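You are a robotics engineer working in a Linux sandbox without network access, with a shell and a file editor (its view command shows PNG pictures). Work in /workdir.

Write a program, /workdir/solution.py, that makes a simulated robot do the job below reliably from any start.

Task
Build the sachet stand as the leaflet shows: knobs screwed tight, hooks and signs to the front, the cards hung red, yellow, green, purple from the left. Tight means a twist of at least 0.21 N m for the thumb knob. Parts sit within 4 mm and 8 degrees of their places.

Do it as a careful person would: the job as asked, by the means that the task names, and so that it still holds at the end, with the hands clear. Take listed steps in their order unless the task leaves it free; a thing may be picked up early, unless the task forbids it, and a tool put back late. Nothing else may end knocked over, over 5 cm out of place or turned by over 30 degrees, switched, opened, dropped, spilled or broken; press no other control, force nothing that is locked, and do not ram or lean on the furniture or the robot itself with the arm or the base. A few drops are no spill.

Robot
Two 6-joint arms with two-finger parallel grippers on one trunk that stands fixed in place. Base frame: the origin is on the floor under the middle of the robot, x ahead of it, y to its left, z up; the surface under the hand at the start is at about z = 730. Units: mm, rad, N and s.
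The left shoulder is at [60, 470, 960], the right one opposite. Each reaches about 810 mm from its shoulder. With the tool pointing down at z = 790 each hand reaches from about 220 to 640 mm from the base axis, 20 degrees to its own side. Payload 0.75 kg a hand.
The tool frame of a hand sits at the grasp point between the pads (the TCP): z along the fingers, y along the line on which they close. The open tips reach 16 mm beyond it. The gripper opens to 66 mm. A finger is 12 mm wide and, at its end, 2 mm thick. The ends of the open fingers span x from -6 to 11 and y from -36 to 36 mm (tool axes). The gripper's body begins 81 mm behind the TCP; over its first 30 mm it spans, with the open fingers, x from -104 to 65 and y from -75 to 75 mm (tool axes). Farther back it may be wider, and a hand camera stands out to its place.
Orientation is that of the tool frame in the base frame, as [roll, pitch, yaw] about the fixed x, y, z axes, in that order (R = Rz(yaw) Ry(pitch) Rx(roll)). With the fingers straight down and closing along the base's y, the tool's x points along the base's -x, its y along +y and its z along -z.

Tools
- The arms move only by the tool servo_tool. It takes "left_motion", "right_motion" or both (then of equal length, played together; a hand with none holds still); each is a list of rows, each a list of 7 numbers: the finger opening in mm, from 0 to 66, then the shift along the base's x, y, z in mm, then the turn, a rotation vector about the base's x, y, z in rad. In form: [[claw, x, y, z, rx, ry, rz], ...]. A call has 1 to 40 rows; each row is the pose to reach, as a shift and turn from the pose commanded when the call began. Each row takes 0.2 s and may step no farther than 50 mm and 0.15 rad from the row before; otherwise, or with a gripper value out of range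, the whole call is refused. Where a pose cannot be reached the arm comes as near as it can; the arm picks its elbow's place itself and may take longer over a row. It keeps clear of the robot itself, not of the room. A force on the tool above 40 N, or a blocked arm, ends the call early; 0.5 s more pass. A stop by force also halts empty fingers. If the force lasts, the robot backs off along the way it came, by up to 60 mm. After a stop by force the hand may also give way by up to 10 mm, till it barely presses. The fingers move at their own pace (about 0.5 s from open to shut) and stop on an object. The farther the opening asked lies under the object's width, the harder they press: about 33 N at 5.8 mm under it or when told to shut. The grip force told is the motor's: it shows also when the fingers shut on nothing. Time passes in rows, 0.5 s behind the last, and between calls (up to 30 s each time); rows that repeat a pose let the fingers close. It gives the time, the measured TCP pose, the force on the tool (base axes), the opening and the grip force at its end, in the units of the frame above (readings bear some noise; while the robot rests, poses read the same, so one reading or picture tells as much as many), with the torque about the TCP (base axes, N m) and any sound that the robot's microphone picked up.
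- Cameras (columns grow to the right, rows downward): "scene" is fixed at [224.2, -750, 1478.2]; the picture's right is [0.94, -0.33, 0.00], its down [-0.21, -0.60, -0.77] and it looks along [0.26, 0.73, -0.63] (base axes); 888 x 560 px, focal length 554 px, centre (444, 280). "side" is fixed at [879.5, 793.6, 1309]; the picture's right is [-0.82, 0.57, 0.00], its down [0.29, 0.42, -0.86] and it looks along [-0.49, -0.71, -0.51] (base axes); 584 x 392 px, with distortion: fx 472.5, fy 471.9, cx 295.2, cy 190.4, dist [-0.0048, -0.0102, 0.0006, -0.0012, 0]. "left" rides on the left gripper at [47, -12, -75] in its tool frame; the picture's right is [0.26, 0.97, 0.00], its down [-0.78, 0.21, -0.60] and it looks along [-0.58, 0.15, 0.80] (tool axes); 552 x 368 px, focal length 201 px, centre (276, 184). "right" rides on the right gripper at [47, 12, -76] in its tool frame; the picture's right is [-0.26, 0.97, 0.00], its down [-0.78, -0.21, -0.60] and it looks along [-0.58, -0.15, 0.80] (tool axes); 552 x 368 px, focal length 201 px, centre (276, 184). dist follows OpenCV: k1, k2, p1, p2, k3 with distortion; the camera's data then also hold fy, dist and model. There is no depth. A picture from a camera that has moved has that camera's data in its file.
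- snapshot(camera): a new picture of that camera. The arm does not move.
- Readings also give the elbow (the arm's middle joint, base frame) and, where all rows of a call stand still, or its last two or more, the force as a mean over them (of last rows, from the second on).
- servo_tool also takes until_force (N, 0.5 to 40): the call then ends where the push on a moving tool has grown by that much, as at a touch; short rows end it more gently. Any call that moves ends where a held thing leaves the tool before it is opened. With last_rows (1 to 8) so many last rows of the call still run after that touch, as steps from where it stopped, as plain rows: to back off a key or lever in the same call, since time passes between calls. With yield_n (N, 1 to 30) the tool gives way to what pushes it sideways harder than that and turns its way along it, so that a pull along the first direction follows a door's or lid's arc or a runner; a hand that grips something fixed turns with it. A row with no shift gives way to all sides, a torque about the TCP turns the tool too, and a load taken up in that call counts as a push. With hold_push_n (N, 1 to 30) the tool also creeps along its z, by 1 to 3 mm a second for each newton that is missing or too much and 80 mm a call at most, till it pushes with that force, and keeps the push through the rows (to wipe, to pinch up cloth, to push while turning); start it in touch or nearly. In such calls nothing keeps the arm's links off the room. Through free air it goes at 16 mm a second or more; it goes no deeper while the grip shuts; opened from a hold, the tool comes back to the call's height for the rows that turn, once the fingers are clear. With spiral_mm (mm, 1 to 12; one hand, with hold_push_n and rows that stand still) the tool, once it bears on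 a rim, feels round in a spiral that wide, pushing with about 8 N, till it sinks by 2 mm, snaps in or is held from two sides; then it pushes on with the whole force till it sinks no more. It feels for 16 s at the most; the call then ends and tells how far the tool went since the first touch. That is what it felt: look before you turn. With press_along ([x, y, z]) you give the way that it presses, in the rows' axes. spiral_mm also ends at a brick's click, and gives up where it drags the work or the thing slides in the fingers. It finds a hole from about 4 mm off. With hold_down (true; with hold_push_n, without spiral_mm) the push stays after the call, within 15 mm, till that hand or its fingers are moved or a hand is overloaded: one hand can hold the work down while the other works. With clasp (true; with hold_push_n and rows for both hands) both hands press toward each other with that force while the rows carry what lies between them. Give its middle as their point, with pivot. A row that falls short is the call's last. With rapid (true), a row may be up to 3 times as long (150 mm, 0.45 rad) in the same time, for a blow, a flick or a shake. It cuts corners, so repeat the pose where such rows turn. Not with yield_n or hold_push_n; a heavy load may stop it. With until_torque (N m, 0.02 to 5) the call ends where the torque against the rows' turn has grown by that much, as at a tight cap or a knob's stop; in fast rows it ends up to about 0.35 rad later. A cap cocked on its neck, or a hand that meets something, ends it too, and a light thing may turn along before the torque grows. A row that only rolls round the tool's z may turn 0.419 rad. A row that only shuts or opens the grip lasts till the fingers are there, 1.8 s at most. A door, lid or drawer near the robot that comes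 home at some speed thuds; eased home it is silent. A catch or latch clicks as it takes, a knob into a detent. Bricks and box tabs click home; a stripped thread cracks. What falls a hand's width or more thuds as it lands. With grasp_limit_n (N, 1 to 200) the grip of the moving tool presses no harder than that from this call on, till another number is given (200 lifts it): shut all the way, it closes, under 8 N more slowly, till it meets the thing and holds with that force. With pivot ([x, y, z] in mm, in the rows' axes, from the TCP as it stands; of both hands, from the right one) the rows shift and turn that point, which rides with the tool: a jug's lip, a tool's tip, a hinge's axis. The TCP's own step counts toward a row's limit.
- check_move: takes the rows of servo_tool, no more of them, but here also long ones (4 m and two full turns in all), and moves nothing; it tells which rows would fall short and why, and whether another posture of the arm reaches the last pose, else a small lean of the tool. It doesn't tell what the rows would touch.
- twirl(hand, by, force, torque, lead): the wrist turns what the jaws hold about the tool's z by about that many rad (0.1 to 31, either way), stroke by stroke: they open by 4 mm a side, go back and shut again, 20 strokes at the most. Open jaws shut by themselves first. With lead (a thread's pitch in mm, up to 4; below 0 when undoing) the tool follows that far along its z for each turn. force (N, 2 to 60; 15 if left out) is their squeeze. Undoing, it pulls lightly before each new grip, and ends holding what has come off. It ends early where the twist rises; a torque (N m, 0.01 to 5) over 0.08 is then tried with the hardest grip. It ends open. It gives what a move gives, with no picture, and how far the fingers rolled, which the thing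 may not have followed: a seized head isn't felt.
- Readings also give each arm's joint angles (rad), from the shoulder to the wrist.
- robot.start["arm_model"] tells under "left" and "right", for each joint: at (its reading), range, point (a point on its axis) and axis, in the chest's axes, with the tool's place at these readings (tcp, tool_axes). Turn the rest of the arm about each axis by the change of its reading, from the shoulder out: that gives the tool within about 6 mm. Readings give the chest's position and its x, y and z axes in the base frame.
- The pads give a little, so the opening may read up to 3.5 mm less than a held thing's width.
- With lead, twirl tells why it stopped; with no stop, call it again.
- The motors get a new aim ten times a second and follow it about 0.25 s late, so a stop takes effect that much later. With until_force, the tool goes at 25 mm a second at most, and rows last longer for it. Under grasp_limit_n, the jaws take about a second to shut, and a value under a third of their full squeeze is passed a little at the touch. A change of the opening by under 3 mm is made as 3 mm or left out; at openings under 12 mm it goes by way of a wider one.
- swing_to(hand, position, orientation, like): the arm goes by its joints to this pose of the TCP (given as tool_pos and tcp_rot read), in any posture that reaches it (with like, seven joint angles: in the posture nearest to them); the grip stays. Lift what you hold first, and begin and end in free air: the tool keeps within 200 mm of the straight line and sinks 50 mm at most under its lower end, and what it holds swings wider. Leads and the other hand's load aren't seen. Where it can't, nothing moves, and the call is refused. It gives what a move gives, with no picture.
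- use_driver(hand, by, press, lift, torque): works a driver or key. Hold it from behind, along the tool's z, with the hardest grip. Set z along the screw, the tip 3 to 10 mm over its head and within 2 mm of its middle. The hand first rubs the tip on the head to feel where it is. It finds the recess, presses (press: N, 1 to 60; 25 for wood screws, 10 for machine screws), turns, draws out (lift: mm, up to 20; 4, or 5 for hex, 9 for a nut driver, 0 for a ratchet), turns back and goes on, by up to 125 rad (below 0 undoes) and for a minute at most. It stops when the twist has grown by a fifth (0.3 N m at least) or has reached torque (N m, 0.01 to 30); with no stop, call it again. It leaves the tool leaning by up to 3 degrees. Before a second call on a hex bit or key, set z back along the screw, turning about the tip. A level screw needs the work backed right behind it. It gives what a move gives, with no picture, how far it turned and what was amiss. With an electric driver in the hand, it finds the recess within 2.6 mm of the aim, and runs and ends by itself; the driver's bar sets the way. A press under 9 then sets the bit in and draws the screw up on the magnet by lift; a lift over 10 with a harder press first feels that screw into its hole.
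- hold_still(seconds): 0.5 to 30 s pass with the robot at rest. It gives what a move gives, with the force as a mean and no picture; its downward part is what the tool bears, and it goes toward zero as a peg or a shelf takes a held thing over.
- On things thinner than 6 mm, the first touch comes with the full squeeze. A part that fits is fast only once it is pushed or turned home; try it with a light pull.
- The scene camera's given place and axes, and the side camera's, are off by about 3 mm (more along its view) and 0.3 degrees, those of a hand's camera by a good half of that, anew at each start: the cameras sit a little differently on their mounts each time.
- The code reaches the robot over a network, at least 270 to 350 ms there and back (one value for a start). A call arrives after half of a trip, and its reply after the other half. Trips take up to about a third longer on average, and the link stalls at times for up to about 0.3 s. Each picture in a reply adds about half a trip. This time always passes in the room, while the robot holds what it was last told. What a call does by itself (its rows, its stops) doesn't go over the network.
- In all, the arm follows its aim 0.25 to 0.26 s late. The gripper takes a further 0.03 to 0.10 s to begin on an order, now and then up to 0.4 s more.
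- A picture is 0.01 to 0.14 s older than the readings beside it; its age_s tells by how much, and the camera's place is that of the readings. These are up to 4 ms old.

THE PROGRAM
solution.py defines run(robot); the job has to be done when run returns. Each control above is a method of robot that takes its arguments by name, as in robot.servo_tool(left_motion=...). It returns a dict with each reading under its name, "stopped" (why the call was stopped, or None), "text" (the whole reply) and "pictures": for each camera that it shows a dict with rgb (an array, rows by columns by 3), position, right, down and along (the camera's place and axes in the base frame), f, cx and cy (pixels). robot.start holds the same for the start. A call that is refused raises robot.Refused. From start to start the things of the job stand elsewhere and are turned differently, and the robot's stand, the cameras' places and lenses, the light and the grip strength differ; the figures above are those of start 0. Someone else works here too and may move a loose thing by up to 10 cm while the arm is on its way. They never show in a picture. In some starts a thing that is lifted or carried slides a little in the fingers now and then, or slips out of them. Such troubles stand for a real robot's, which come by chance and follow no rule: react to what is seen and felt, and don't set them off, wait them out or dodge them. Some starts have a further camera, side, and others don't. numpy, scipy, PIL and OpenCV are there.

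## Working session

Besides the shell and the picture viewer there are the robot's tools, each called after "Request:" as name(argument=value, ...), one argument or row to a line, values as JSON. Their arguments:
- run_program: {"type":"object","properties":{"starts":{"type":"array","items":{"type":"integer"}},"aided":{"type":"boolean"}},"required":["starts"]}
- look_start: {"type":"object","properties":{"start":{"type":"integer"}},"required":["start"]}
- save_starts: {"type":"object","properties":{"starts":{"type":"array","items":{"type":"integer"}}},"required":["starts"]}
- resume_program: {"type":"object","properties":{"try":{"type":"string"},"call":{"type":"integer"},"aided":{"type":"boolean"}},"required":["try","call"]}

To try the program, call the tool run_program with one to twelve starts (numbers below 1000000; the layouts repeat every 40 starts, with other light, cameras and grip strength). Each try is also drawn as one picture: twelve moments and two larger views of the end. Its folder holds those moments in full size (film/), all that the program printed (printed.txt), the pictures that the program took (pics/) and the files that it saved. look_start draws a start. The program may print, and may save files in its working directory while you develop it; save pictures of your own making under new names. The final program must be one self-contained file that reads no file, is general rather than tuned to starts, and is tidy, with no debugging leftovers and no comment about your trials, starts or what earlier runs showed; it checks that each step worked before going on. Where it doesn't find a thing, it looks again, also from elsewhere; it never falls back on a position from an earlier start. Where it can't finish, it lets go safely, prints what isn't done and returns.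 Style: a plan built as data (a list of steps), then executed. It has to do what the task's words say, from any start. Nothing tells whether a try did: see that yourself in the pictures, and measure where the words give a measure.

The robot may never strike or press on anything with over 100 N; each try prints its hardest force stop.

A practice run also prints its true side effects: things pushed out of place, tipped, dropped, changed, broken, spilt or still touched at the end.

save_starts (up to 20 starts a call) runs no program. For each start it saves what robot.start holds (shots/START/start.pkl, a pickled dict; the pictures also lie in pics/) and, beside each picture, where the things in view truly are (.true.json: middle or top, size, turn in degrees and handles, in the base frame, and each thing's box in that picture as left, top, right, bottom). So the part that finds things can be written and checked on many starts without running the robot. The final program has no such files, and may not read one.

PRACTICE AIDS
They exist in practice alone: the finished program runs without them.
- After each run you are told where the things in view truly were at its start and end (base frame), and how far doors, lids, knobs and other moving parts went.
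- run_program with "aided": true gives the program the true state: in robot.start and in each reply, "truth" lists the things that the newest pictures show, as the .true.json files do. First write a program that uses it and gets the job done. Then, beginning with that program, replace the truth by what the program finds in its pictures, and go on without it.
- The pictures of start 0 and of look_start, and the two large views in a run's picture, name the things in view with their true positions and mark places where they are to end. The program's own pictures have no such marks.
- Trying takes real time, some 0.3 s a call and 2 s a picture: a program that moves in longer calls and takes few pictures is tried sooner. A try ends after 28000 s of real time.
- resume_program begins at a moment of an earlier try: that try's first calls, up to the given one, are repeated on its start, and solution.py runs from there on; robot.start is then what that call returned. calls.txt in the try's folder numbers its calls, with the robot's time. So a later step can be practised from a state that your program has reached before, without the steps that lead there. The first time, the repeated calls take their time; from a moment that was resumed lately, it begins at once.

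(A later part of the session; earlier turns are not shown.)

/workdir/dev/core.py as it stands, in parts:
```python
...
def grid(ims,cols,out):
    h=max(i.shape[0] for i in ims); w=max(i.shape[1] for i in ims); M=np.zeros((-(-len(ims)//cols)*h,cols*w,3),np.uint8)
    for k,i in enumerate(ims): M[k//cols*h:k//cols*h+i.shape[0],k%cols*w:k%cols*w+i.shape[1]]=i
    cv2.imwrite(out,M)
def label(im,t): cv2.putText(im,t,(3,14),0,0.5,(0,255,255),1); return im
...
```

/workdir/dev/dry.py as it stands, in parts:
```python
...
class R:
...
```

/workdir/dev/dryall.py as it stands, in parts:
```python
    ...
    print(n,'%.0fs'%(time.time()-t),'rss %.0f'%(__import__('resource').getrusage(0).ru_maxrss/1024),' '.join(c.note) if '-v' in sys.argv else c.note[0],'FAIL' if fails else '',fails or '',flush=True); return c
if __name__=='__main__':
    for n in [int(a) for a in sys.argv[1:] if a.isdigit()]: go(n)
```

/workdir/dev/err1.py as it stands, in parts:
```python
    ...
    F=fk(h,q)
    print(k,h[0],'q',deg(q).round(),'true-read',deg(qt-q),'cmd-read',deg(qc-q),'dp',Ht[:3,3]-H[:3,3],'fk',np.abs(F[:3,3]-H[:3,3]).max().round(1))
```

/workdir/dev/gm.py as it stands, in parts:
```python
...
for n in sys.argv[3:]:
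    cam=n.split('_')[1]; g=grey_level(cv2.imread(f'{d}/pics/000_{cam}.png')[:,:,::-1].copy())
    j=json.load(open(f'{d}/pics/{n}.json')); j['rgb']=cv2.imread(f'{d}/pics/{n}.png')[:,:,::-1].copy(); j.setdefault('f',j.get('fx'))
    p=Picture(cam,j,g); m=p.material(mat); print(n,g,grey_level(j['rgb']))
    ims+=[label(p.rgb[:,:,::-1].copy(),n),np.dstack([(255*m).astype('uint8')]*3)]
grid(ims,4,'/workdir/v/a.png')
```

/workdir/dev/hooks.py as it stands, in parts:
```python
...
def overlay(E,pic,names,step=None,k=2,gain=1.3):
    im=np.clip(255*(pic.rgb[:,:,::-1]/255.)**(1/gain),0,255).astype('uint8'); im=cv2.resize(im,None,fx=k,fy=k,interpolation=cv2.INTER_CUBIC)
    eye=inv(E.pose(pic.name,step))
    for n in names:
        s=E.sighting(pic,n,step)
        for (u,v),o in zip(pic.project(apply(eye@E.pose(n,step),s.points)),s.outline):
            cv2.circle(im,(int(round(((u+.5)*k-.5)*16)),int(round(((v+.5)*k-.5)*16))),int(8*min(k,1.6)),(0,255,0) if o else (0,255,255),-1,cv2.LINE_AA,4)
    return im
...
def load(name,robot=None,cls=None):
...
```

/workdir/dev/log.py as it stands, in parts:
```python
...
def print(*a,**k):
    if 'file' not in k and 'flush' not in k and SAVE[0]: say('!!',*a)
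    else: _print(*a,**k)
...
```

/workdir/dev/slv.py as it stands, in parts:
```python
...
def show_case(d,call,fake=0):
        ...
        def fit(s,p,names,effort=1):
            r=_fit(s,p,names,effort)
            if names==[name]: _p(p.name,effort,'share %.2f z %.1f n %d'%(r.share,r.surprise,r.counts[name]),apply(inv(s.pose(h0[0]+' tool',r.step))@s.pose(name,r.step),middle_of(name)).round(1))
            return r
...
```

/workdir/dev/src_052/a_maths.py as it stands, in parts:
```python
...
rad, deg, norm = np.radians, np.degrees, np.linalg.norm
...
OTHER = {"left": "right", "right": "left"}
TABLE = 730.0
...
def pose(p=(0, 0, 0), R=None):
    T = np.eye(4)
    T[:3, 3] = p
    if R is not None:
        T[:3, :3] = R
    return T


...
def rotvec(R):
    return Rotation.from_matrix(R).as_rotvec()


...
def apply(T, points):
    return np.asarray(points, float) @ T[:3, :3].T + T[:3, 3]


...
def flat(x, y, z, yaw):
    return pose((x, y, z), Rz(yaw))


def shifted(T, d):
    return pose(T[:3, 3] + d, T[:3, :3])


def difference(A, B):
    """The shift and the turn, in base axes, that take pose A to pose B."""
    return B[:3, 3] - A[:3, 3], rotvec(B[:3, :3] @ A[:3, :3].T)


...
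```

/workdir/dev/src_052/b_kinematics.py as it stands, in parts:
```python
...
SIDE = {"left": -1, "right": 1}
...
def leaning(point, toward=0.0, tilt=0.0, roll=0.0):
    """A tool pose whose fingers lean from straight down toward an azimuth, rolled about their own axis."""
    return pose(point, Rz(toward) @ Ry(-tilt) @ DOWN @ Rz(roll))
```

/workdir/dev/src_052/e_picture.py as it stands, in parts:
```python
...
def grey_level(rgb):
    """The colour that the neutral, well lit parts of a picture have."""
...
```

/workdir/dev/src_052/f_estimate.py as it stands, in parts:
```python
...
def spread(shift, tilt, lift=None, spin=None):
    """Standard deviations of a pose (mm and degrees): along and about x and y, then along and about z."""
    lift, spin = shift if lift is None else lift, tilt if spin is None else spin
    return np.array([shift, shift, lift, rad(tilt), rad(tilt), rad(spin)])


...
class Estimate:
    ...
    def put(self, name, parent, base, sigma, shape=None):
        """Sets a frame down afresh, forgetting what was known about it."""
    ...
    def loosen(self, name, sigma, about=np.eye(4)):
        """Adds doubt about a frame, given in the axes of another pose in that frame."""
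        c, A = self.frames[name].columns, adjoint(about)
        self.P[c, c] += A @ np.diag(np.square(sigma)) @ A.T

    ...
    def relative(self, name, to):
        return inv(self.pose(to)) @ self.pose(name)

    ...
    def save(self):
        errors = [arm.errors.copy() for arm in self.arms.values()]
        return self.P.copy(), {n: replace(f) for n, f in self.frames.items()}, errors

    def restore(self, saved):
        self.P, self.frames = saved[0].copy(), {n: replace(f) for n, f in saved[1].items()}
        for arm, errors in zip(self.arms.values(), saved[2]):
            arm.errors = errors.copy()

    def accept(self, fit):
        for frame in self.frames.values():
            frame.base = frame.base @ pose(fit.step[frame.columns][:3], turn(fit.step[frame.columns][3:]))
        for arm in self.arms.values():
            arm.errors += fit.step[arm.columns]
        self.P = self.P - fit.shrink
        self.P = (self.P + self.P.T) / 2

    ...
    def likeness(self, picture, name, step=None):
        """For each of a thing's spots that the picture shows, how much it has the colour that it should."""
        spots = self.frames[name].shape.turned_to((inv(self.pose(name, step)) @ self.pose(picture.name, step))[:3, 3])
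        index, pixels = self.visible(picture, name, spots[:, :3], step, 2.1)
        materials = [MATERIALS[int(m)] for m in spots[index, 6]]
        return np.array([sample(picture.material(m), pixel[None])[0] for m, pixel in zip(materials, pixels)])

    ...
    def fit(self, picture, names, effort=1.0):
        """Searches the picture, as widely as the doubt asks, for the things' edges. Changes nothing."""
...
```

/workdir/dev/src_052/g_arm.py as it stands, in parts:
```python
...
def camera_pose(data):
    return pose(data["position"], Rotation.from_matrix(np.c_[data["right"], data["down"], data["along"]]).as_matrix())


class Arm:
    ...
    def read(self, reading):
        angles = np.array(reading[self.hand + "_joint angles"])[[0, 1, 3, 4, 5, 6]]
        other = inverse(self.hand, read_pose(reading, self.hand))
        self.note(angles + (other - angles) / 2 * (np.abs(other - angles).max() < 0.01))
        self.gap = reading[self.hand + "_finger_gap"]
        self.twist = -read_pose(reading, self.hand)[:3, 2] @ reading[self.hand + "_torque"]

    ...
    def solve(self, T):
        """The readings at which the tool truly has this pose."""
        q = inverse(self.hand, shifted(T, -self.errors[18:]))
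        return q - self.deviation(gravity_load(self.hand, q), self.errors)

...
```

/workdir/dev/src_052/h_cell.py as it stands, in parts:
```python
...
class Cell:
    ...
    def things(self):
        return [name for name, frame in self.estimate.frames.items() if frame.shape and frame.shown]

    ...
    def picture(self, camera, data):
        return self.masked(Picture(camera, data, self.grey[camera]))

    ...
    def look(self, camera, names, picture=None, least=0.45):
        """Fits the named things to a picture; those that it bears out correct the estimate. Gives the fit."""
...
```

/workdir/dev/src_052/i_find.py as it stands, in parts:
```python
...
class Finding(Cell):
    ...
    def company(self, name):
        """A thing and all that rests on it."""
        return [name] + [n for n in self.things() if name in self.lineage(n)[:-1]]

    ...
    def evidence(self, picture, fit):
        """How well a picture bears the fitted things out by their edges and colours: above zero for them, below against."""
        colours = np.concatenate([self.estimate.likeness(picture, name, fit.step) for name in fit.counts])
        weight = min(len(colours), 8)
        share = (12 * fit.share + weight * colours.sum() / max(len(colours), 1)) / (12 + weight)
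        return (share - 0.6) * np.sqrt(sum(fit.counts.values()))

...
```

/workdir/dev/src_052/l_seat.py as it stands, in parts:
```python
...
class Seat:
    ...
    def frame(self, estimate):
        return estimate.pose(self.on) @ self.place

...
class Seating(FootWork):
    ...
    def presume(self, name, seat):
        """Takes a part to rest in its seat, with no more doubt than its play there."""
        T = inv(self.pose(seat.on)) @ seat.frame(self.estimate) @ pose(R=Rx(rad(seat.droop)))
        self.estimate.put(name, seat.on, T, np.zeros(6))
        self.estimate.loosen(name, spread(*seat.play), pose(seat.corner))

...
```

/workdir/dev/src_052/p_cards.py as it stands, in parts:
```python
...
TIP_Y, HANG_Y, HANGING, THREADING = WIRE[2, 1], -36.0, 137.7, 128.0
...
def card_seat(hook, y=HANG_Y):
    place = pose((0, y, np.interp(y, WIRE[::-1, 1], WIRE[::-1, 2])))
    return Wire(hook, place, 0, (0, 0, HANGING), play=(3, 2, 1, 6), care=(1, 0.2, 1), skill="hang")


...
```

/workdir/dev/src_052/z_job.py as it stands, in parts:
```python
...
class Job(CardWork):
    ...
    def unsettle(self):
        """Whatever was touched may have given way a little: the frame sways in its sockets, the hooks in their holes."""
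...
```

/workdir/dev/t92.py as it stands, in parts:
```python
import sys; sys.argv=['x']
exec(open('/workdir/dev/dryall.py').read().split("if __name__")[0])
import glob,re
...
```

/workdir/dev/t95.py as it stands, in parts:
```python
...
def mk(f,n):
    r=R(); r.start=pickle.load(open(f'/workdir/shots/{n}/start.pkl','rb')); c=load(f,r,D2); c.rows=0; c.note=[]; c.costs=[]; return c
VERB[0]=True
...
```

```bash
cd /workdir; cat src/m_ways.py; sed -n 1,40p dev/dryall.py | cut -c1-220
```

```text
# ---------------------------------------------------------------- how each part is held and where it may go

@dataclass
class Grip:
    """The tool's pose on a part, which the fingers may tip by the skew. A rough grip only takes it to a free place."""
    cost: float
    pose: np.ndarray
    width: float
    opening: float
    skew: np.ndarray = field(default_factory=pose)
    rough: bool = False


def grips_about(points, closings, leans, width, opening, toll=0.08, short=0.0):
    """The fingers lean about the line on which they close, above zero with the camera on top, and stop short of a point."""
    return [Grip(toll * abs(lean) + 3 * (lean < 0) + extra,
                 backed(grip_at(point, closing, turn(rad(lean) * closing) @ -Z), short), width, opening)
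            for (*point, extra), closing, lean in product(points, closings, leans)]


def variants(grips, toll, **changes):
    return [replace(grip, cost=grip.cost + toll, **changes) for grip in grips]


def bar_grips():
    places = [(0, 0, 12, 0), (0, 0, 15, 4), (0, 0, 18.5, 25),
              (-30, 0, 13, 10), (30, 0, 13, 10), (-60, 0, 13, 28), (60, 0, 13, 28)]
    grips = grips_about(places, (Y, -Y), (0, 12, 24, 34, 44, -12, -24, -34), 34, 52)
    far = grips_about([(x, 0, 16, x * x / 100) for x in (-50, -25, 0, 25, 50)], (Y, -Y), (0, 24, 34, 44, -24, -34), 35, 58)
    return grips + [grip for angle in (-13, 13) for grip in variants(far, 14, skew=pose(R=Rx(rad(angle))), rough=True)]


def hook_grips():
    """A hook that lies down is pinched with the fingertips, or moved by its wire or by the ends of its block and peg."""
    grips = grips_about([(0, 0, 14, 0)], (X, -X), (0, 15, 30, 42, -20), 14, 28)
    grips += grips_about([(0, 0, 9, 10)], (X, -X), (-42, -60), 14, 28, short=8)
    grips += grips_about([(0, 0, 10, 20)], (Y, -Y), (0, 25, 42, -25, -44), 14, 28, short=13.5)
    grips += variants(grips_about([(0, 0, 10, 0)], (Y, -Y), (66, 90, -66, -90), 14, 28, 0, 13.5), 14, rough=True)
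    onto = lambda side, lean: Rz(rad(lean)) @ X * -side
    ends = [Grip(height + 0.1 * abs(lean), grip_at((height * side, 0, 3), closing, onto(side, lean)), 30, 46, rough=True)
            for side, height, closing, lean in product((1, -1), (6, 9), (Z, -Z), (0, 18, -18, 35, -35))]
    wires = [Grip(3 * short - y / 5, backed(grip_at((0, y, 10), closing, onto(side, lean)), short), 3.5, 20, rough=True)
             for side, y, short, closing, lean in product((1, -1), (-20, -34), (5, 8, 10), (Z, -Z), (0, 22, -22))]
    return grips + ends + variants(ends, 12, opening=38) + wires


def knob_grips():
    """A knob that is taken by its corners turns between the pads."""
    flats, leans = np.c_[ring(0, 0, 1, 8), np.zeros(8)], (0, 18, 32, 45, 58, -22, -38)
    grips = grips_about([(0, 0, 13.5, 0)], flats, leans, 27.7, 46)
    return grips + variants(grips, 14, skew=pose(R=Rz(np.pi / 8)), opening=42)


Kind = namedtuple("Kind", "grips snug attitudes", defaults=[()])
AROUND = (X, Y, -X, -Y)
LYING = [turn(np.pi / 2 * axis) for axis in AROUND]
CARD_GRIPS = grips_about([(-13, 0, 145, 0), (13, 0, 145, 0)], (Y, -Y), (0, 20, 32, 44), 1.5, 20)
KINDS = {
    "plate": Kind(grips_about([(0, 0, 42, 0)], (Y, -Y), (0, 15, 30, 45, -20), 4, 24), 14),
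    "header": Kind(grips_about([(0, 0, 52, 0)], (Y, -Y), (0, 15, 30, 45, -20), 4, 24), 14),
    "post": Kind(grips_about([(0, 0, 100, 0), (0, 0, 125, 2)], AROUND, (55, 70, 82), 20, 38, 0)
                 + grips_about([(0, 0, 100, 12)], AROUND, (55, 70, 85), 20, 38, 0, short=5), 42, LYING),
    "bar": Kind(bar_grips(), 0, [LEVEL]),
    "knob": Kind(knob_grips(), 0, [LEVEL]),
    "hook": Kind(hook_grips(), 12, [Rx(rad(22)), *LYING[1:]]),
    "card": Kind(CARD_GRIPS + variants(CARD_GRIPS, 12, skew=pose(R=Rx(rad(3))), opening=34), 30)}


def socket_seats(side):
    return [Seat("foot", flat(*SOCKETS[side], 8, k * np.pi / 2), 42, (10, 10, 0), (2, 2), (1.5, 1.5), (4, 4), (2, 2))
            for k in range(4)]


def hole_seat(on, x, y, z):
    return Seat(on, pose((x, y, z)), 12, (3.5, 3.5, -12), (2, 2), (0.3, 0.3), (0.5, 0.5), (2, 2), dip=4,
                play=(0.4, 1.4, 0.4, 1.5), droop=2.7)


SIGN_SEATS = {"plate": Seat("foot", pose((0, HOLDER_Y, 8)), 10.5, (35, 0, 0), (3, 0), (2.5, 0), (6, 0), (0, 6)),
              "header": Seat("bar", pose((0, SLOT_Y, 4)), 10, (75, 0, 0), (1.5, 0), (2.5, 0), (6, 0), (0, 8))}


def rack_seats(seats, rack, depth):
    """Seats like these in the rack that a part came from, where it can be taken with another grip."""
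    return [replace(seat, on=place.parent, place=place.base @ pose(R=seat.place[:3, :3]), depth=depth, toll=40)
            for seat in seats for place in rack]


class Spot(Seat):
    """A free place, where a part lies as it happens to."""

    def approach(self, height, *_):
        return pose(height * self.place[2, :3])


class Ways(Seating):
    def free_places(self, name, attitude=LEVEL, count=150):
        """Seats on the table and on the trays where a part lies clear of everything else."""
        trays, seats = [(inv(self.pose(n)), SHAPES[n].boxes[0]) for n in TRAYS], []
        obstacles = np.concatenate([self.surroundings(name), self.fixed])
        parts = np.concatenate([placed(self.pose(n), SHAPES[n].boxes) for n in self.things() if n not in (name, *BASES)])
        boxes = boxes_from([np.percentile(corners(SHAPES[name].boxes).reshape(-1, 3) @ attitude.T, (0, 100), axis=0).T])
        bottom = boxes[0, 0, 2] - boxes[0, 4, 2]
        roomy = boxes.copy()
        boxes[:, 4] += [10, 10, -1.5]
        roomy[:, 4] += 32
        for x, y, yaw in self.random.uniform((self.edge + 45, -500, -np.pi), (600, 600, np.pi), (4000, 3)):
            raised = any(np.all(np.abs(apply(back, (x, y, 0)) - box[0])[:2] < box[4, :2] - 30) for back, box in trays)
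            T = flat(x, y, TABLE + 8 * raised - bottom, yaw)
            if len(seats) < count and separation(placed(T, boxes), obstacles, 1).min() > 0:
                place = inv(self.pose("left tray")) @ T @ pose(R=attitude)
                toll = 8 if separation(placed(T, roomy), parts, 1).min() > 0 else 26
                seats.append(Spot("left tray", place, 0, toll=toll, play=(3, 5, 3, 3), skill="set_down"))
        return seats

    def fitness(self, name, T, free, holds, taking, leeway=0):
        """The strain of each of these (hand, grip) on a part between one pose and another, where it has come free."""
        grips, out = KINDS[kind_of(name)].grips, {}
        obstacles = {hand: self.obstacles(hand, [name, OTHER[hand]]) for hand in HANDS}
        for boxes in obstacles.values():
            boxes[:, 4] -= leeway
        for hand, number in holds:
            grip = grips[number]
            held, cost = grip.skew @ grip.pose if taking else grip.pose, 0.0
            for share, tool in ((1, T @ held), (0.3, backed(T @ held, STANDOFF + 3)), (0.3, free @ held)):
                cost += share * self.strain(hand, tool, grip.opening, obstacles[hand]) if cost < np.inf else 0
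            if cost < np.inf:
                out[hand, number] = cost
        return out

    def first_holds(self, name, free, holds, shunned):
        """What it costs to take a part as it lies. Only for want of better ones do holds count that graze other things."""
        costs = {}
        for leeway in (0, 3, 6):
            if min(costs.values(), default=np.inf) > 14 * leeway + 10:
                for hold, strain in self.fitness(name, self.pose(name), free, holds, True, leeway).items():
                    costs.setdefault(hold, strain + 14 * leeway + 10 * shunned.count((name, *hold)))
        return costs

    def way_for(self, name, free, goals, relays, shunned):
        """The cheapest row of (hand, grip, seat) that takes a part to one of its goals, by way of a relay if that is better.

        Where there is no such row, it goes to the relay that offers the most good grips, and is looked at anew from there.
        """
        def at(seat, holds):
            T = seat.frame(self.estimate)
            holds = [hold for hold in holds if isinstance(seat, Spot) or not grips[hold[1]].rough]
            return self.fitness(name, T, T @ seat.approach(22), holds, False)

        def cheapest(first, second, seat):
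            legs = [(first[hold] + strain + grips[hold[1]].cost + seat.toll, [(*hold, seat)])
                    for hold, strain in second.items() if hold in first]
            return min(legs, key=cost_of, default=(np.inf, []))

        grips = KINDS[kind_of(name)].grips
        every = [(hand, number) for hand in HANDS for number in range(len(grips))]
        start = self.first_holds(name, free, every, shunned)
        ends = [(seat, at(seat, every)) for seat in goals]
        best = min((cheapest(start, end, seat) for seat, end in ends), key=cost_of, default=(np.inf, []))
        stops = relays(name) if best[0] > 14 else ()
        legs = sorted((cheapest(start, at(relay, start), relay) for relay in stops), key=cost_of)
        for cost, leg in legs:
            if cost + 10 < best[0]:
                again = at(leg[0][2], {hold for _, end in ends for hold in end})
                onward = min((cheapest(again, end, seat) for seat, end in ends), key=cost_of)
                best = min(best, (cost + 10 + onward[0], leg + onward[1]), key=cost_of)
        if best[0] == np.inf:
            firm = [hold for hold in every if grips[hold[1]].cost < 9]
            ease = lambda seat: sum(strain < 8 for strain in at(seat, firm).values()) / len(firm)
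            halves = [(300 + cost - 300 * ease(leg[0][2]), leg) for cost, leg in legs[:25] if leg]
            best = min(halves, key=cost_of, default=best)
        return best
exec(open('/workdir/dev/dry.py').read())
import sys,time
WIT='-w' in sys.argv; VERB[0]='-vv' in sys.argv
class D2(Dry):
    def verify(s,*a): return []
    def inspect(s): pass
    def urge(s,hand,path,*a): s.follow(hand,path if s.arms[hand].held else path[:-1])
    def watch(s,*a,**k): return []
    def hang(s,hand,seat):
        s.travel(hand,s.on_wire(hand,seat.on,WIRE[2,1]-28)); s.call_witness(hand,seat); s.slide(hand,s.on_wire(hand,seat.on,HANG_Y,1.5))
    def roll_call(s,*a): pass
    def snap(s,camera): return s.picture(camera,s.robot.start['pictures'][camera])
    def call_witness(s,hand,seat):
        if WIT: t=time.time(); Dry.call_witness(s,hand,seat); s.note.append('w%.1f'%(time.time()-t) if s.witness else 'NOW')
    def settle(s,*a,**k): return 0
    def fingers(s,hand,opening,**k):
        a=s.arms[hand]; a.opening=opening; a.gap=opening if opening else (KINDS[kind_of(s.errand.name)].grips[s.errand.grip].width if s.errand else 31); return a.gap
    def insert(s,hand,seat):
        s.travel(hand,s.tool_for(hand,seat.frame(s.estimate)@seat.approach(20))); s.call_witness(hand,seat); s.slide(hand,s.tool_for(hand,seat.frame(s.estimate)))
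    lay_bar=insert
    def lift(s,hand,snug,beyond=12): s.slide(hand,shifted(s.arms[hand].true_pose(),max(snug-3.5,0.1)*Z)); Dry.lift(s,hand,3.5*(snug>0),beyond)
    def screw(s,name):
        h=s.straddle(name); s.slide(h,backed(s.arms[h].true_pose(),45)); s.note.append('screw'+h[0].upper())
    def pick_up(s,names,goals,relays):
        Dry.pick_up(s,names,goals,relays); e=s.errand; g=KINDS[kind_of(e.name)].grips[s.shunned[-1][2]].pose
        s.note.append('%s%s%d%s(%.0f)'%(short(e.name)[:3],e.hand[0].upper(),angle_between(g[:3,2],-Z),'*'*(KINDS[kind_of(e.name)].grips[s.shunned[-1][2]].cost>9)+'^'*(e.seat.on=='left tray'),min(s.costs))); s.costs=[]
    def way_for(s,*a,**k):
        r=Dry.way_for(s,*a,**k); s.costs.append(r[0]); return r
def true_loose(c):
    E=c.estimate; L=c.pose('left tray')
    for k in ('plate','header'): pass
def go(n,first=3):
    c=dry(n,D2); c.note=[]; c.costs=[]; t=time.time(); fails=[]
    for st_ in PLAN[first:-2]:
        try: st_.action(c,*st_.arguments)
        except Trouble as e:
            fails.append(f'{st_.title}: {e}'); 
            er=c.errand; c.errand=None
            for h,a in c.arms.items():
                if a.held: c.release(h,None)
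```

```bash
cd /workdir/dev; ls ../runs/046_start60/*.pkl | tail -3; ls ../runs/046_start61/*.pkl | tail -3; cat > t100.py <<'E'
import sys; sys.argv=['x']
exec(open('/workdir/dev/dryall.py').read().split("if __name__")[0])
def cell(f,n,foot):
    r=R(); r.start=pickle.load(open(f'/workdir/shots/{n}/start.pkl','rb')); c=load(f,r,Job)
    c.estimate.put('foot',None,flat(foot[0],foot[1],TABLE,rad(foot[2])),spread(1,.05,.1,.5)); c.unsettle(); return c
def pic(c,d,n,name,gap):
    cam=n.split('_')[1]; c.grey[cam]=grey_level(cv2.imread(f'{d}/pics/000_{cam}.png')[:,:,::-1].copy())
    j=json.load(open(f'{d}/pics/{n}.json')); j['rgb']=cv2.imread(f'{d}/pics/{n}.png')[:,:,::-1].copy(); j.setdefault('f',j.get('fx'))
    c.arms[cam].gap=gap; o=c.arms[OTHER[cam]]; q=o.q; o.q=o.solve(leaning((260,-600*SIDE[OTHER[cam]],1100))); p=c.picture(cam,j); o.q=q
    p.name=name; c.estimate.put(name,None,camera_pose(j),spread(8,3)); return p
if __name__=='__main__':
  d='/workdir/runs/052_start100'; c=cell('/workdir/runs/046_start60/s18.pkl',20,(332,17,-87)); ims=[]
  for n,gap in (('920_right',18.5),('921_left',31),('929_right',18.5),('982_left',31),('1009_left',31),('977_right',18.5)):
    c.presume('green card',c.seats['green card'])
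    p=pic(c,d,n,'view 0',gap); f=c.estimate.fit(p,c.company('foot'),8); c.estimate.accept(f); f=c.look('view 0',c.company('foot'),p)
    g=c.estimate.fit(p,['green card']); print(n,'%.2f'%f.share,g.support,g.counts,c.estimate.likeness(p,'green card').round(1),'ev %.1f'%c.evidence(p,g))
    ims.append(overlay(c.estimate,p,c.company('foot'),k=1.4))
  grid(ims,3,'/workdir/v/a.png')
E
python3 t100.py 2>&1 | tail
```

```text
../runs/046_start60/s16.pkl
../runs/046_start60/s17.pkl
../runs/046_start60/s18.pkl
../runs/046_start61/s05.pkl
../runs/046_start61/s06.pkl
../runs/046_start61/s07.pkl
920_right 0.76 {'green card': 0.5210744918070056} {'green card': 66} [] ev -0.6
921_left 0.82 {'green card': 0.9595572019552255} {'green card': 77} [1.  0.5 1.  1.  1.  0.4 0.  1. ] ev 2.3
929_right 0.80 {'green card': 0.8824693383205504} {'green card': 42} [1. 1.] ev 1.9
982_left 0.79 {'green card': 0.8815896029089704} {'green card': 81} [1.  0.9 0.9 1.  1.  1.  0.6 0.7 1.  1. ] ev 2.6
1009_left 0.75 {'green card': 0.8589597970247269} {'green card': 60} [1.  0.3 1.  1.  1.  0.9 1.  1. ] ev 2.1
977_right 0.77 {'green card': 0.8571428571428571} {'green card': 42} [] ev 1.7
```

View /workdir/v/a.png

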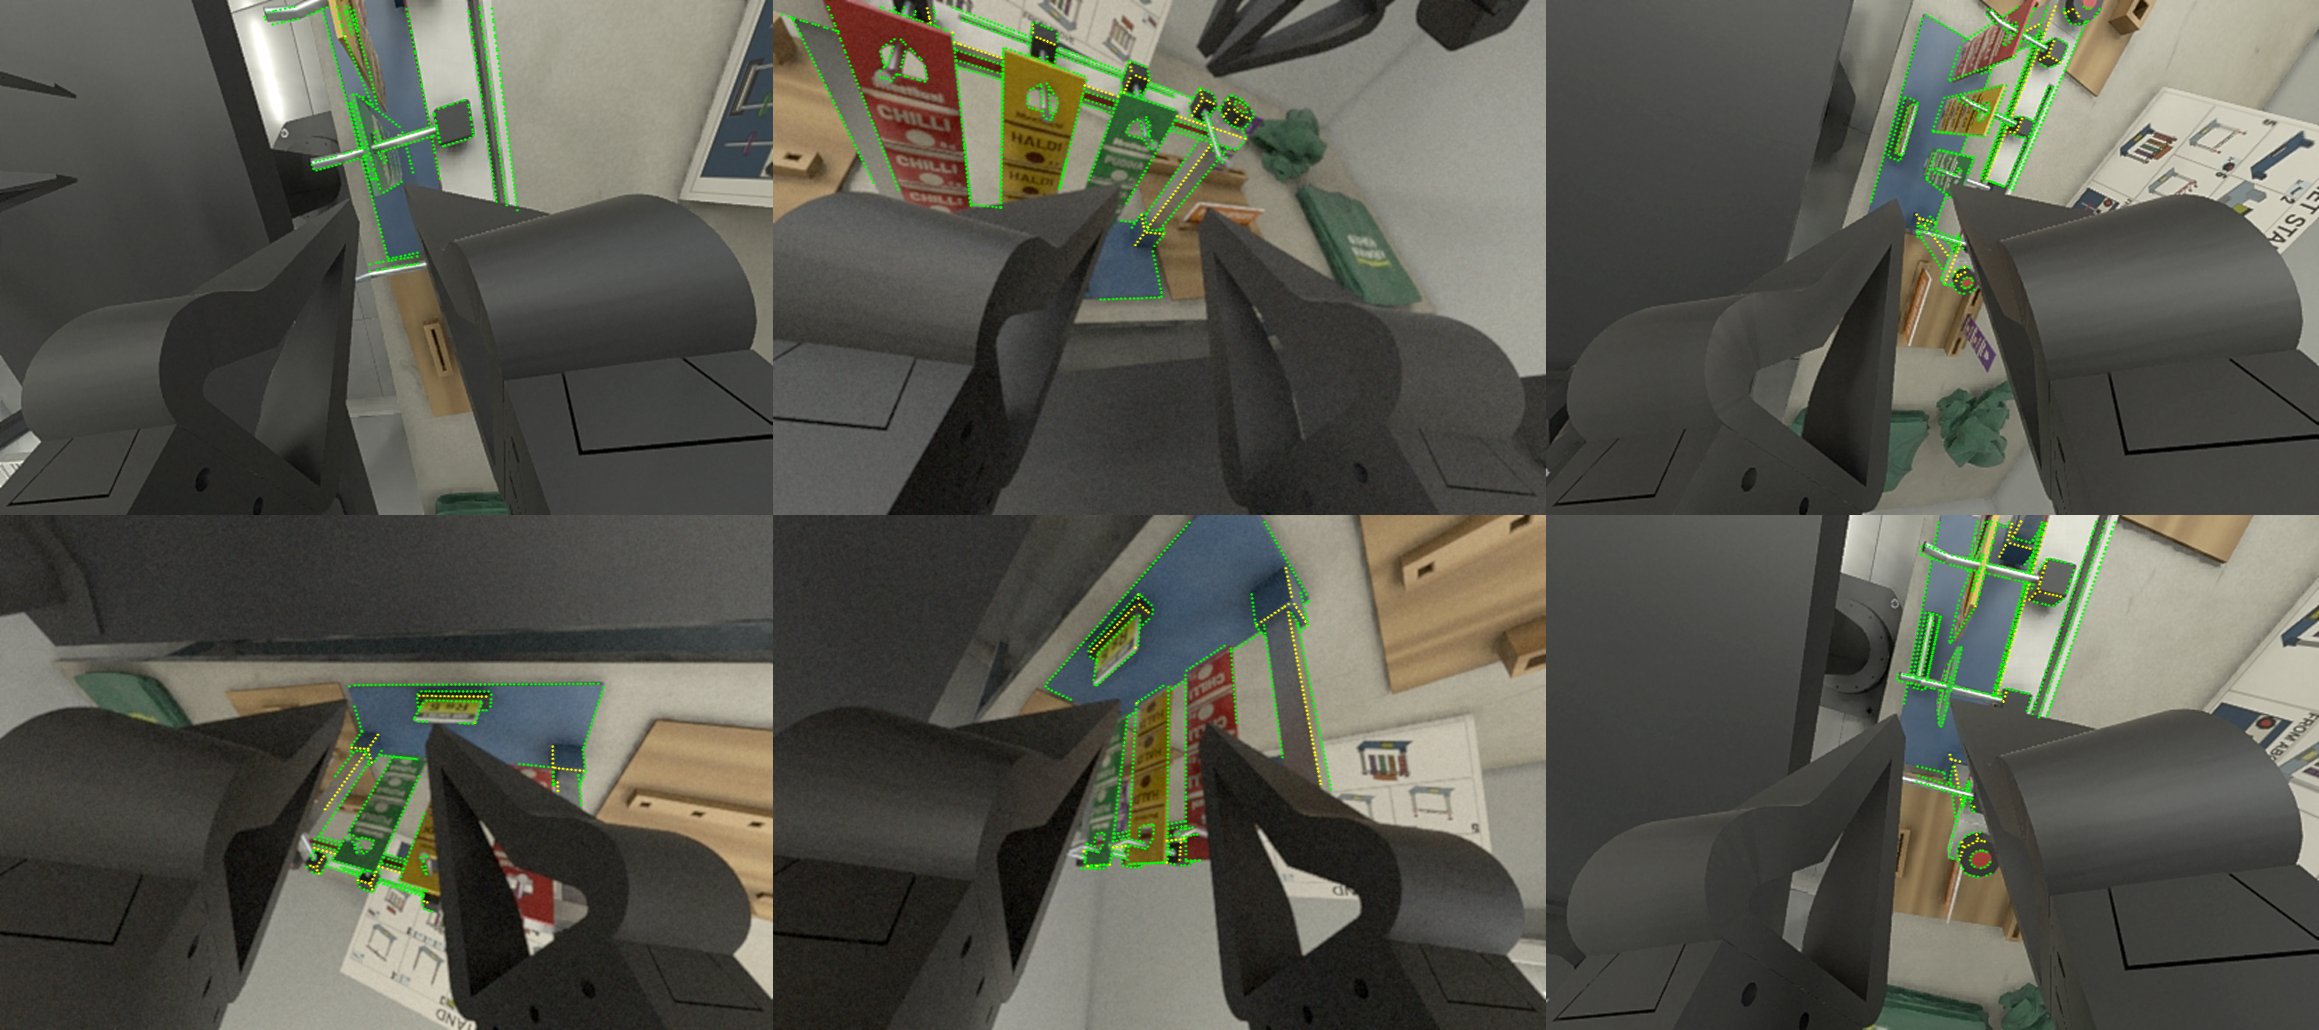

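```bash
cd /workdir; python3 - <<'E'
import cv2,numpy as np
d='runs/052_start101/pics/'; ims=[]
for n,(x,y) in (('763_right',(170,0)),('765_right',(170,0)),('772_right',(170,20)),('775_left',(130,20)),('778_left',(130,20)),('779_right',(170,20)),('781_left',(130,20)),('782_right',(170,20))):
    im=cv2.imread(d+n+'.png')[y:y+200,x:x+220]; im=cv2.resize((255*(im/255.)**.7).astype('uint8'),None,fx=2.4,fy=2.4,interpolation=cv2.INTER_CUBIC); cv2.putText(im,n,(3,14),0,.5,(0,255,255),1); ims.append(im)
cv2.imwrite('v/a.png',np.vstack([np.hstack(ims[:4]),np.hstack(ims[4:])]))
E
```

```text
(no output)
```

View /workdir/v/a.png

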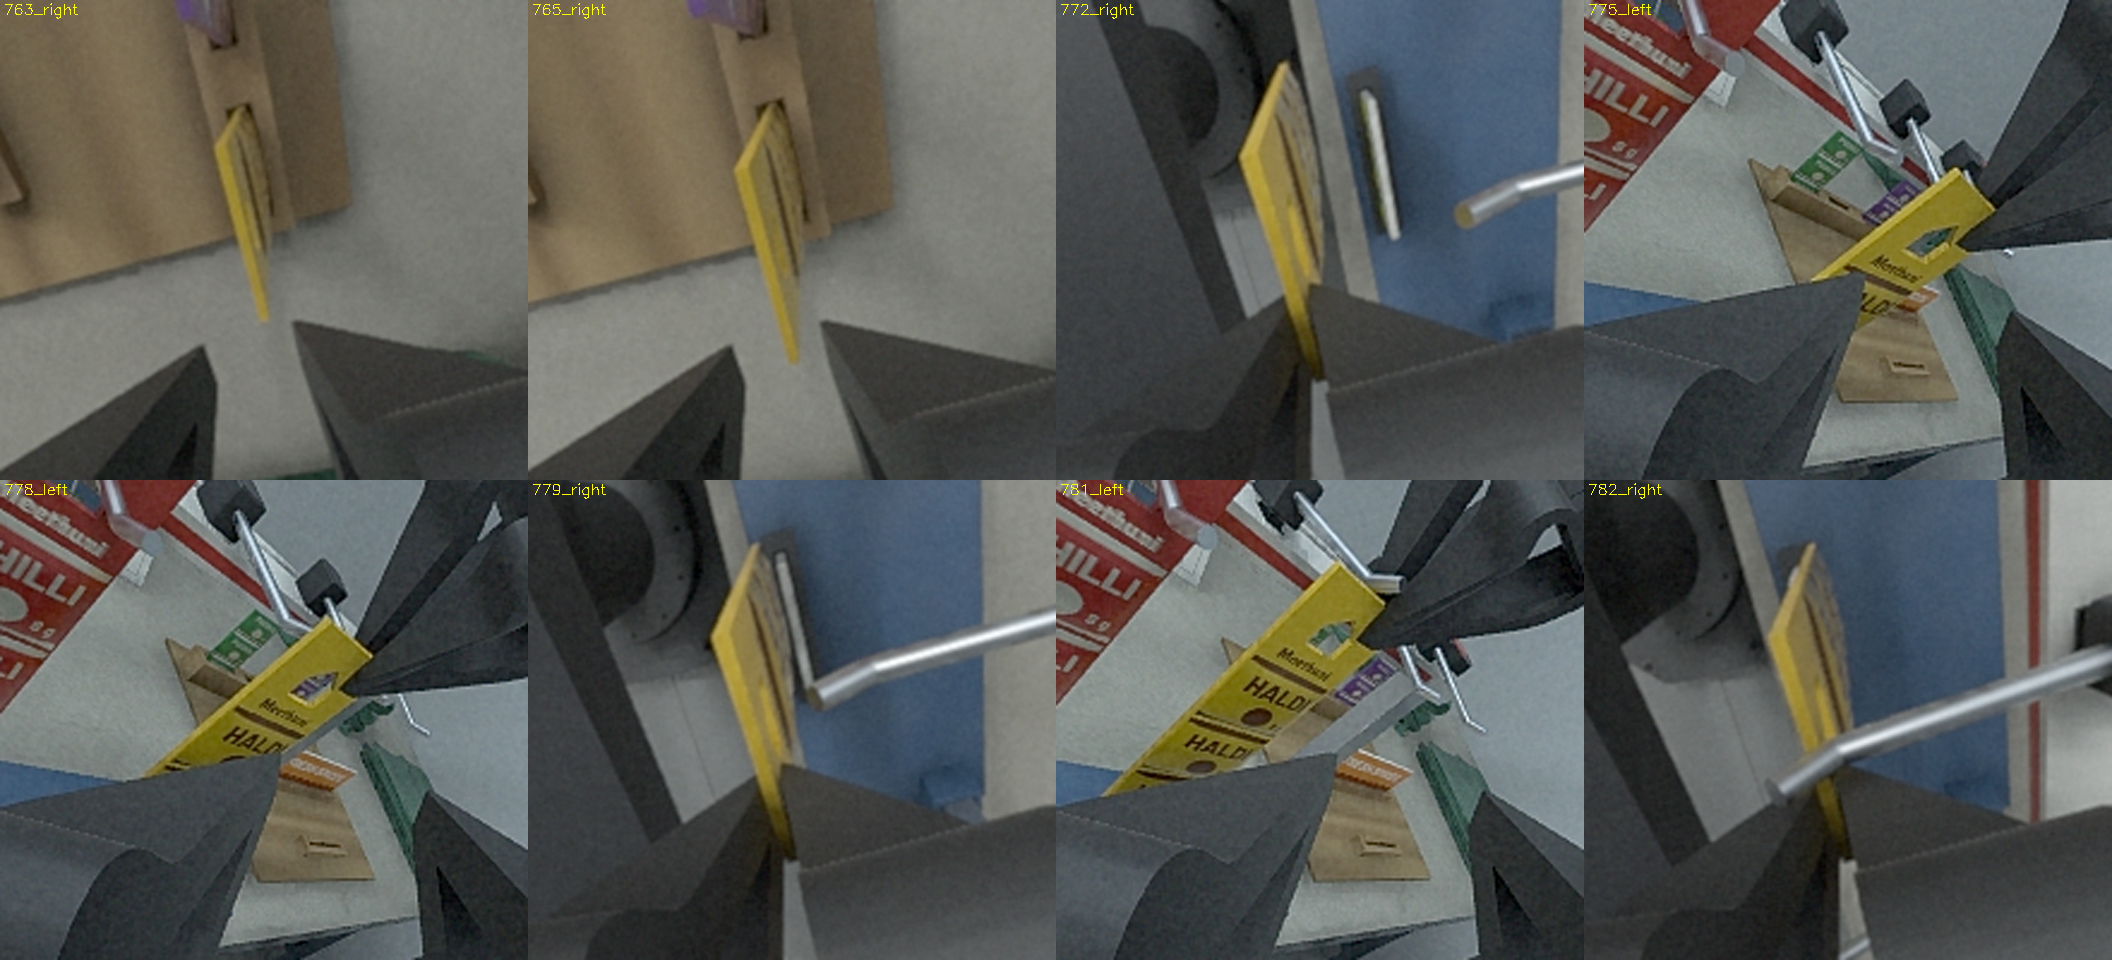

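```bash
cd /workdir/dev; cat > t101.py <<'E'
exec(open('/workdir/dev/t100.py').read().split("if __name__=='__main__'")[0])
d='/workdir/runs/052_start101'; c=cell('/workdir/runs/046_start60/s17.pkl',21,(324,-52,-88)); ims=[]
hook=c.seats['yellow card'].on; E=c.estimate
for n in ('purple card','green card','header'): E.frames[n].shown=False
for n,gap,y in (('753_right',1.5,None),('772_right',1.5,-28),('775_left',31,-28),('776_right',1.5,-28),('778_left',31,-10),('779_right',1.5,-10),('781_left',31,16),('782_right',1.5,16)):
    E.frames['yellow card'].shown=False
    p=pic(c,d,n,'view 0',gap); T0=c.pose('view 0'); names=[x for x in c.company('foot')]
    f=E.fit(p,names,10); E.accept(f); f=c.look('view 0',names,p); T1=c.pose('view 0')
    s=''
    if y is not None:
        b=E.save()
        E.put('yellow card',None,shifted(card_seat(hook,TIP_Y+y).frame(E),(HANGING-THREADING-20)*Z+max(-y,0)*0*X)@pose((0,0,0)),np.zeros(6)); E.loosen('yellow card',spread(7,3,10,3),pose((0,0,128)))
        if y<0: E.frames['yellow card'].base=E.frames['yellow card'].base@pose((0,y*0,0))
        g=E.fit(p,['yellow card'],10); E.accept(g); rel=E.relative('yellow card',hook)
        s='card %.2f hole in hook %s rot %s'%(g.share,apply(rel,(0,0,128)).round(1),deg(rotvec(rel[:3,:3])).round(1))
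    print(n,'share %.2f'%f.share,'read',T0[:3,3].round(),'true-read',(T1-T0)[:3,3].round(1),deg(difference(T0,T1)[1]).round(1),s)
    ims.append(label(overlay(E,p,c.things(),k=1.0),n))
    if y is not None: E.restore(b)
grid(ims,4,'/workdir/v/a.png')
E
python3 t101.py 2>&1 | tail; awk '$1>=695 && $1<=742' ../runs/052_start101/calls.txt | tr '\n' ';'; cat ../runs/052_start101/printed.txt | head -3
```

```text
753_right share 0.71 read [ 294.   45. 1070.] true-read [ 7.8 -5.8 -2.1] [-2.7  1.7 -1. ] 
772_right share 0.81 read [ 248.   17. 1064.] true-read [ 6.3 -6.4  1.4] [-1.9  0.1 -2. ] card 0.90 hole in hook [  -3.1 -102.9   -8. ] rot [-9.4 -1.8 -0.7]
775_left share 0.36 read [ 187.  129. 1005.] true-read [ 1.7 -5.5  3.4] [ 4.6 -4.  -5.8] card 0.78 hole in hook [-15.2 -74.9   8.6] rot [-3.8  0.6 -2.3]
776_right share 0.87 read [ 248.   16. 1065.] true-read [ 6.9 -4.4  0.2] [-2.8  0.2 -2.5] card 0.91 hole in hook [  -2.5 -101.7   -6.8] rot [-9.2 -5.4 -1.2]
778_left share 0.35 read [ 187.  129. 1004.] true-read [7.5 3.9 3.3] [ 3.8 -4.3 -8.5] card 0.85 hole in hook [-19.3 -57.6   2.3] rot [-2.8 -2.1 -1.9]
779_right share 0.79 read [ 268.   13. 1056.] true-read [ 7.6 -3.3 -1. ] [-3.6  0.2 -2.7] card 0.80 hole in hook [  7.5 -81.1  -4.1] rot [-6.5 -8.3 -1.9]
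781_left share 0.41 read [ 186.  129. 1005.] true-read [-16.4   3.2   0.6] [ 2.5 -6.  -6.8] card 0.88 hole in hook [-14.7 -49.9 -29.6] rot [-2.4 -2.8  0.4]
782_right share 0.53 read [ 293.   17. 1051.] true-read [ 5.9 -0.7 -0.2] [-2.7  0.2 -2.9] card 0.74 hole in hook [  1.5 -58.1  -8.1] rot [-7.  -8.2 -0.2]
695 1501.2 s snapshot;696 1509.0 s servo_tool;697 1509.4 s snapshot;698 1509.9 s snapshot;699 1512.9 s servo_tool;700 1513.3 s snapshot;701 1513.8 s snapshot;702 1517.0 s servo_tool;703 1517.3 s snapshot;704 1518.0 s snapshot;705 1520.5 s servo_tool;706 1522.4 s servo_tool;707 1523.8 s servo_tool;708 1526.3 s servo_tool;709 1526.6 s snapshot;710 1527.1 s snapshot;711 1528.1 s snapshot;712 1535.5 s servo_tool;713 1542.0 s servo_tool;714 1542.3 s snapshot;715 1544.6 s servo_tool;716 1544.9 s snapshot;717 1547.4 s servo_tool;718 1548.9 s servo_tool;719 1550.9 s servo_tool;720 1553.0 s servo_tool;721 1554.8 s servo_tool;722 1566.0 s servo_tool;723 1566.3 s snapshot;724 1576.4 s servo_tool;725 1578.2 s servo_tool;726 1578.6 s snapshot;727 1579.1 s snapshot;728 1583.0 s servo_tool;729 1583.3 s snapshot;730 1583.9 s snapshot;731 1587.1 s servo_tool;732 1587.4 s snapshot;733 1588.1 s snapshot;734 1591.0 s servo_tool;735 1592.7 s servo_tool;736 1594.1 s servo_tool;737 1596.9 s servo_tool;738 1597.2 s snapshot;739 1597.7 s snapshot;740 1599.5 s servo_tool;741 1600.5 s servo_tool;742 1600.9 s snapshot;hang the yellow card: the yellow card is not where it was
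hang the yellow card: the yellow card is not to be seen
hang the yellow card: the yellow card is not to be seen
```

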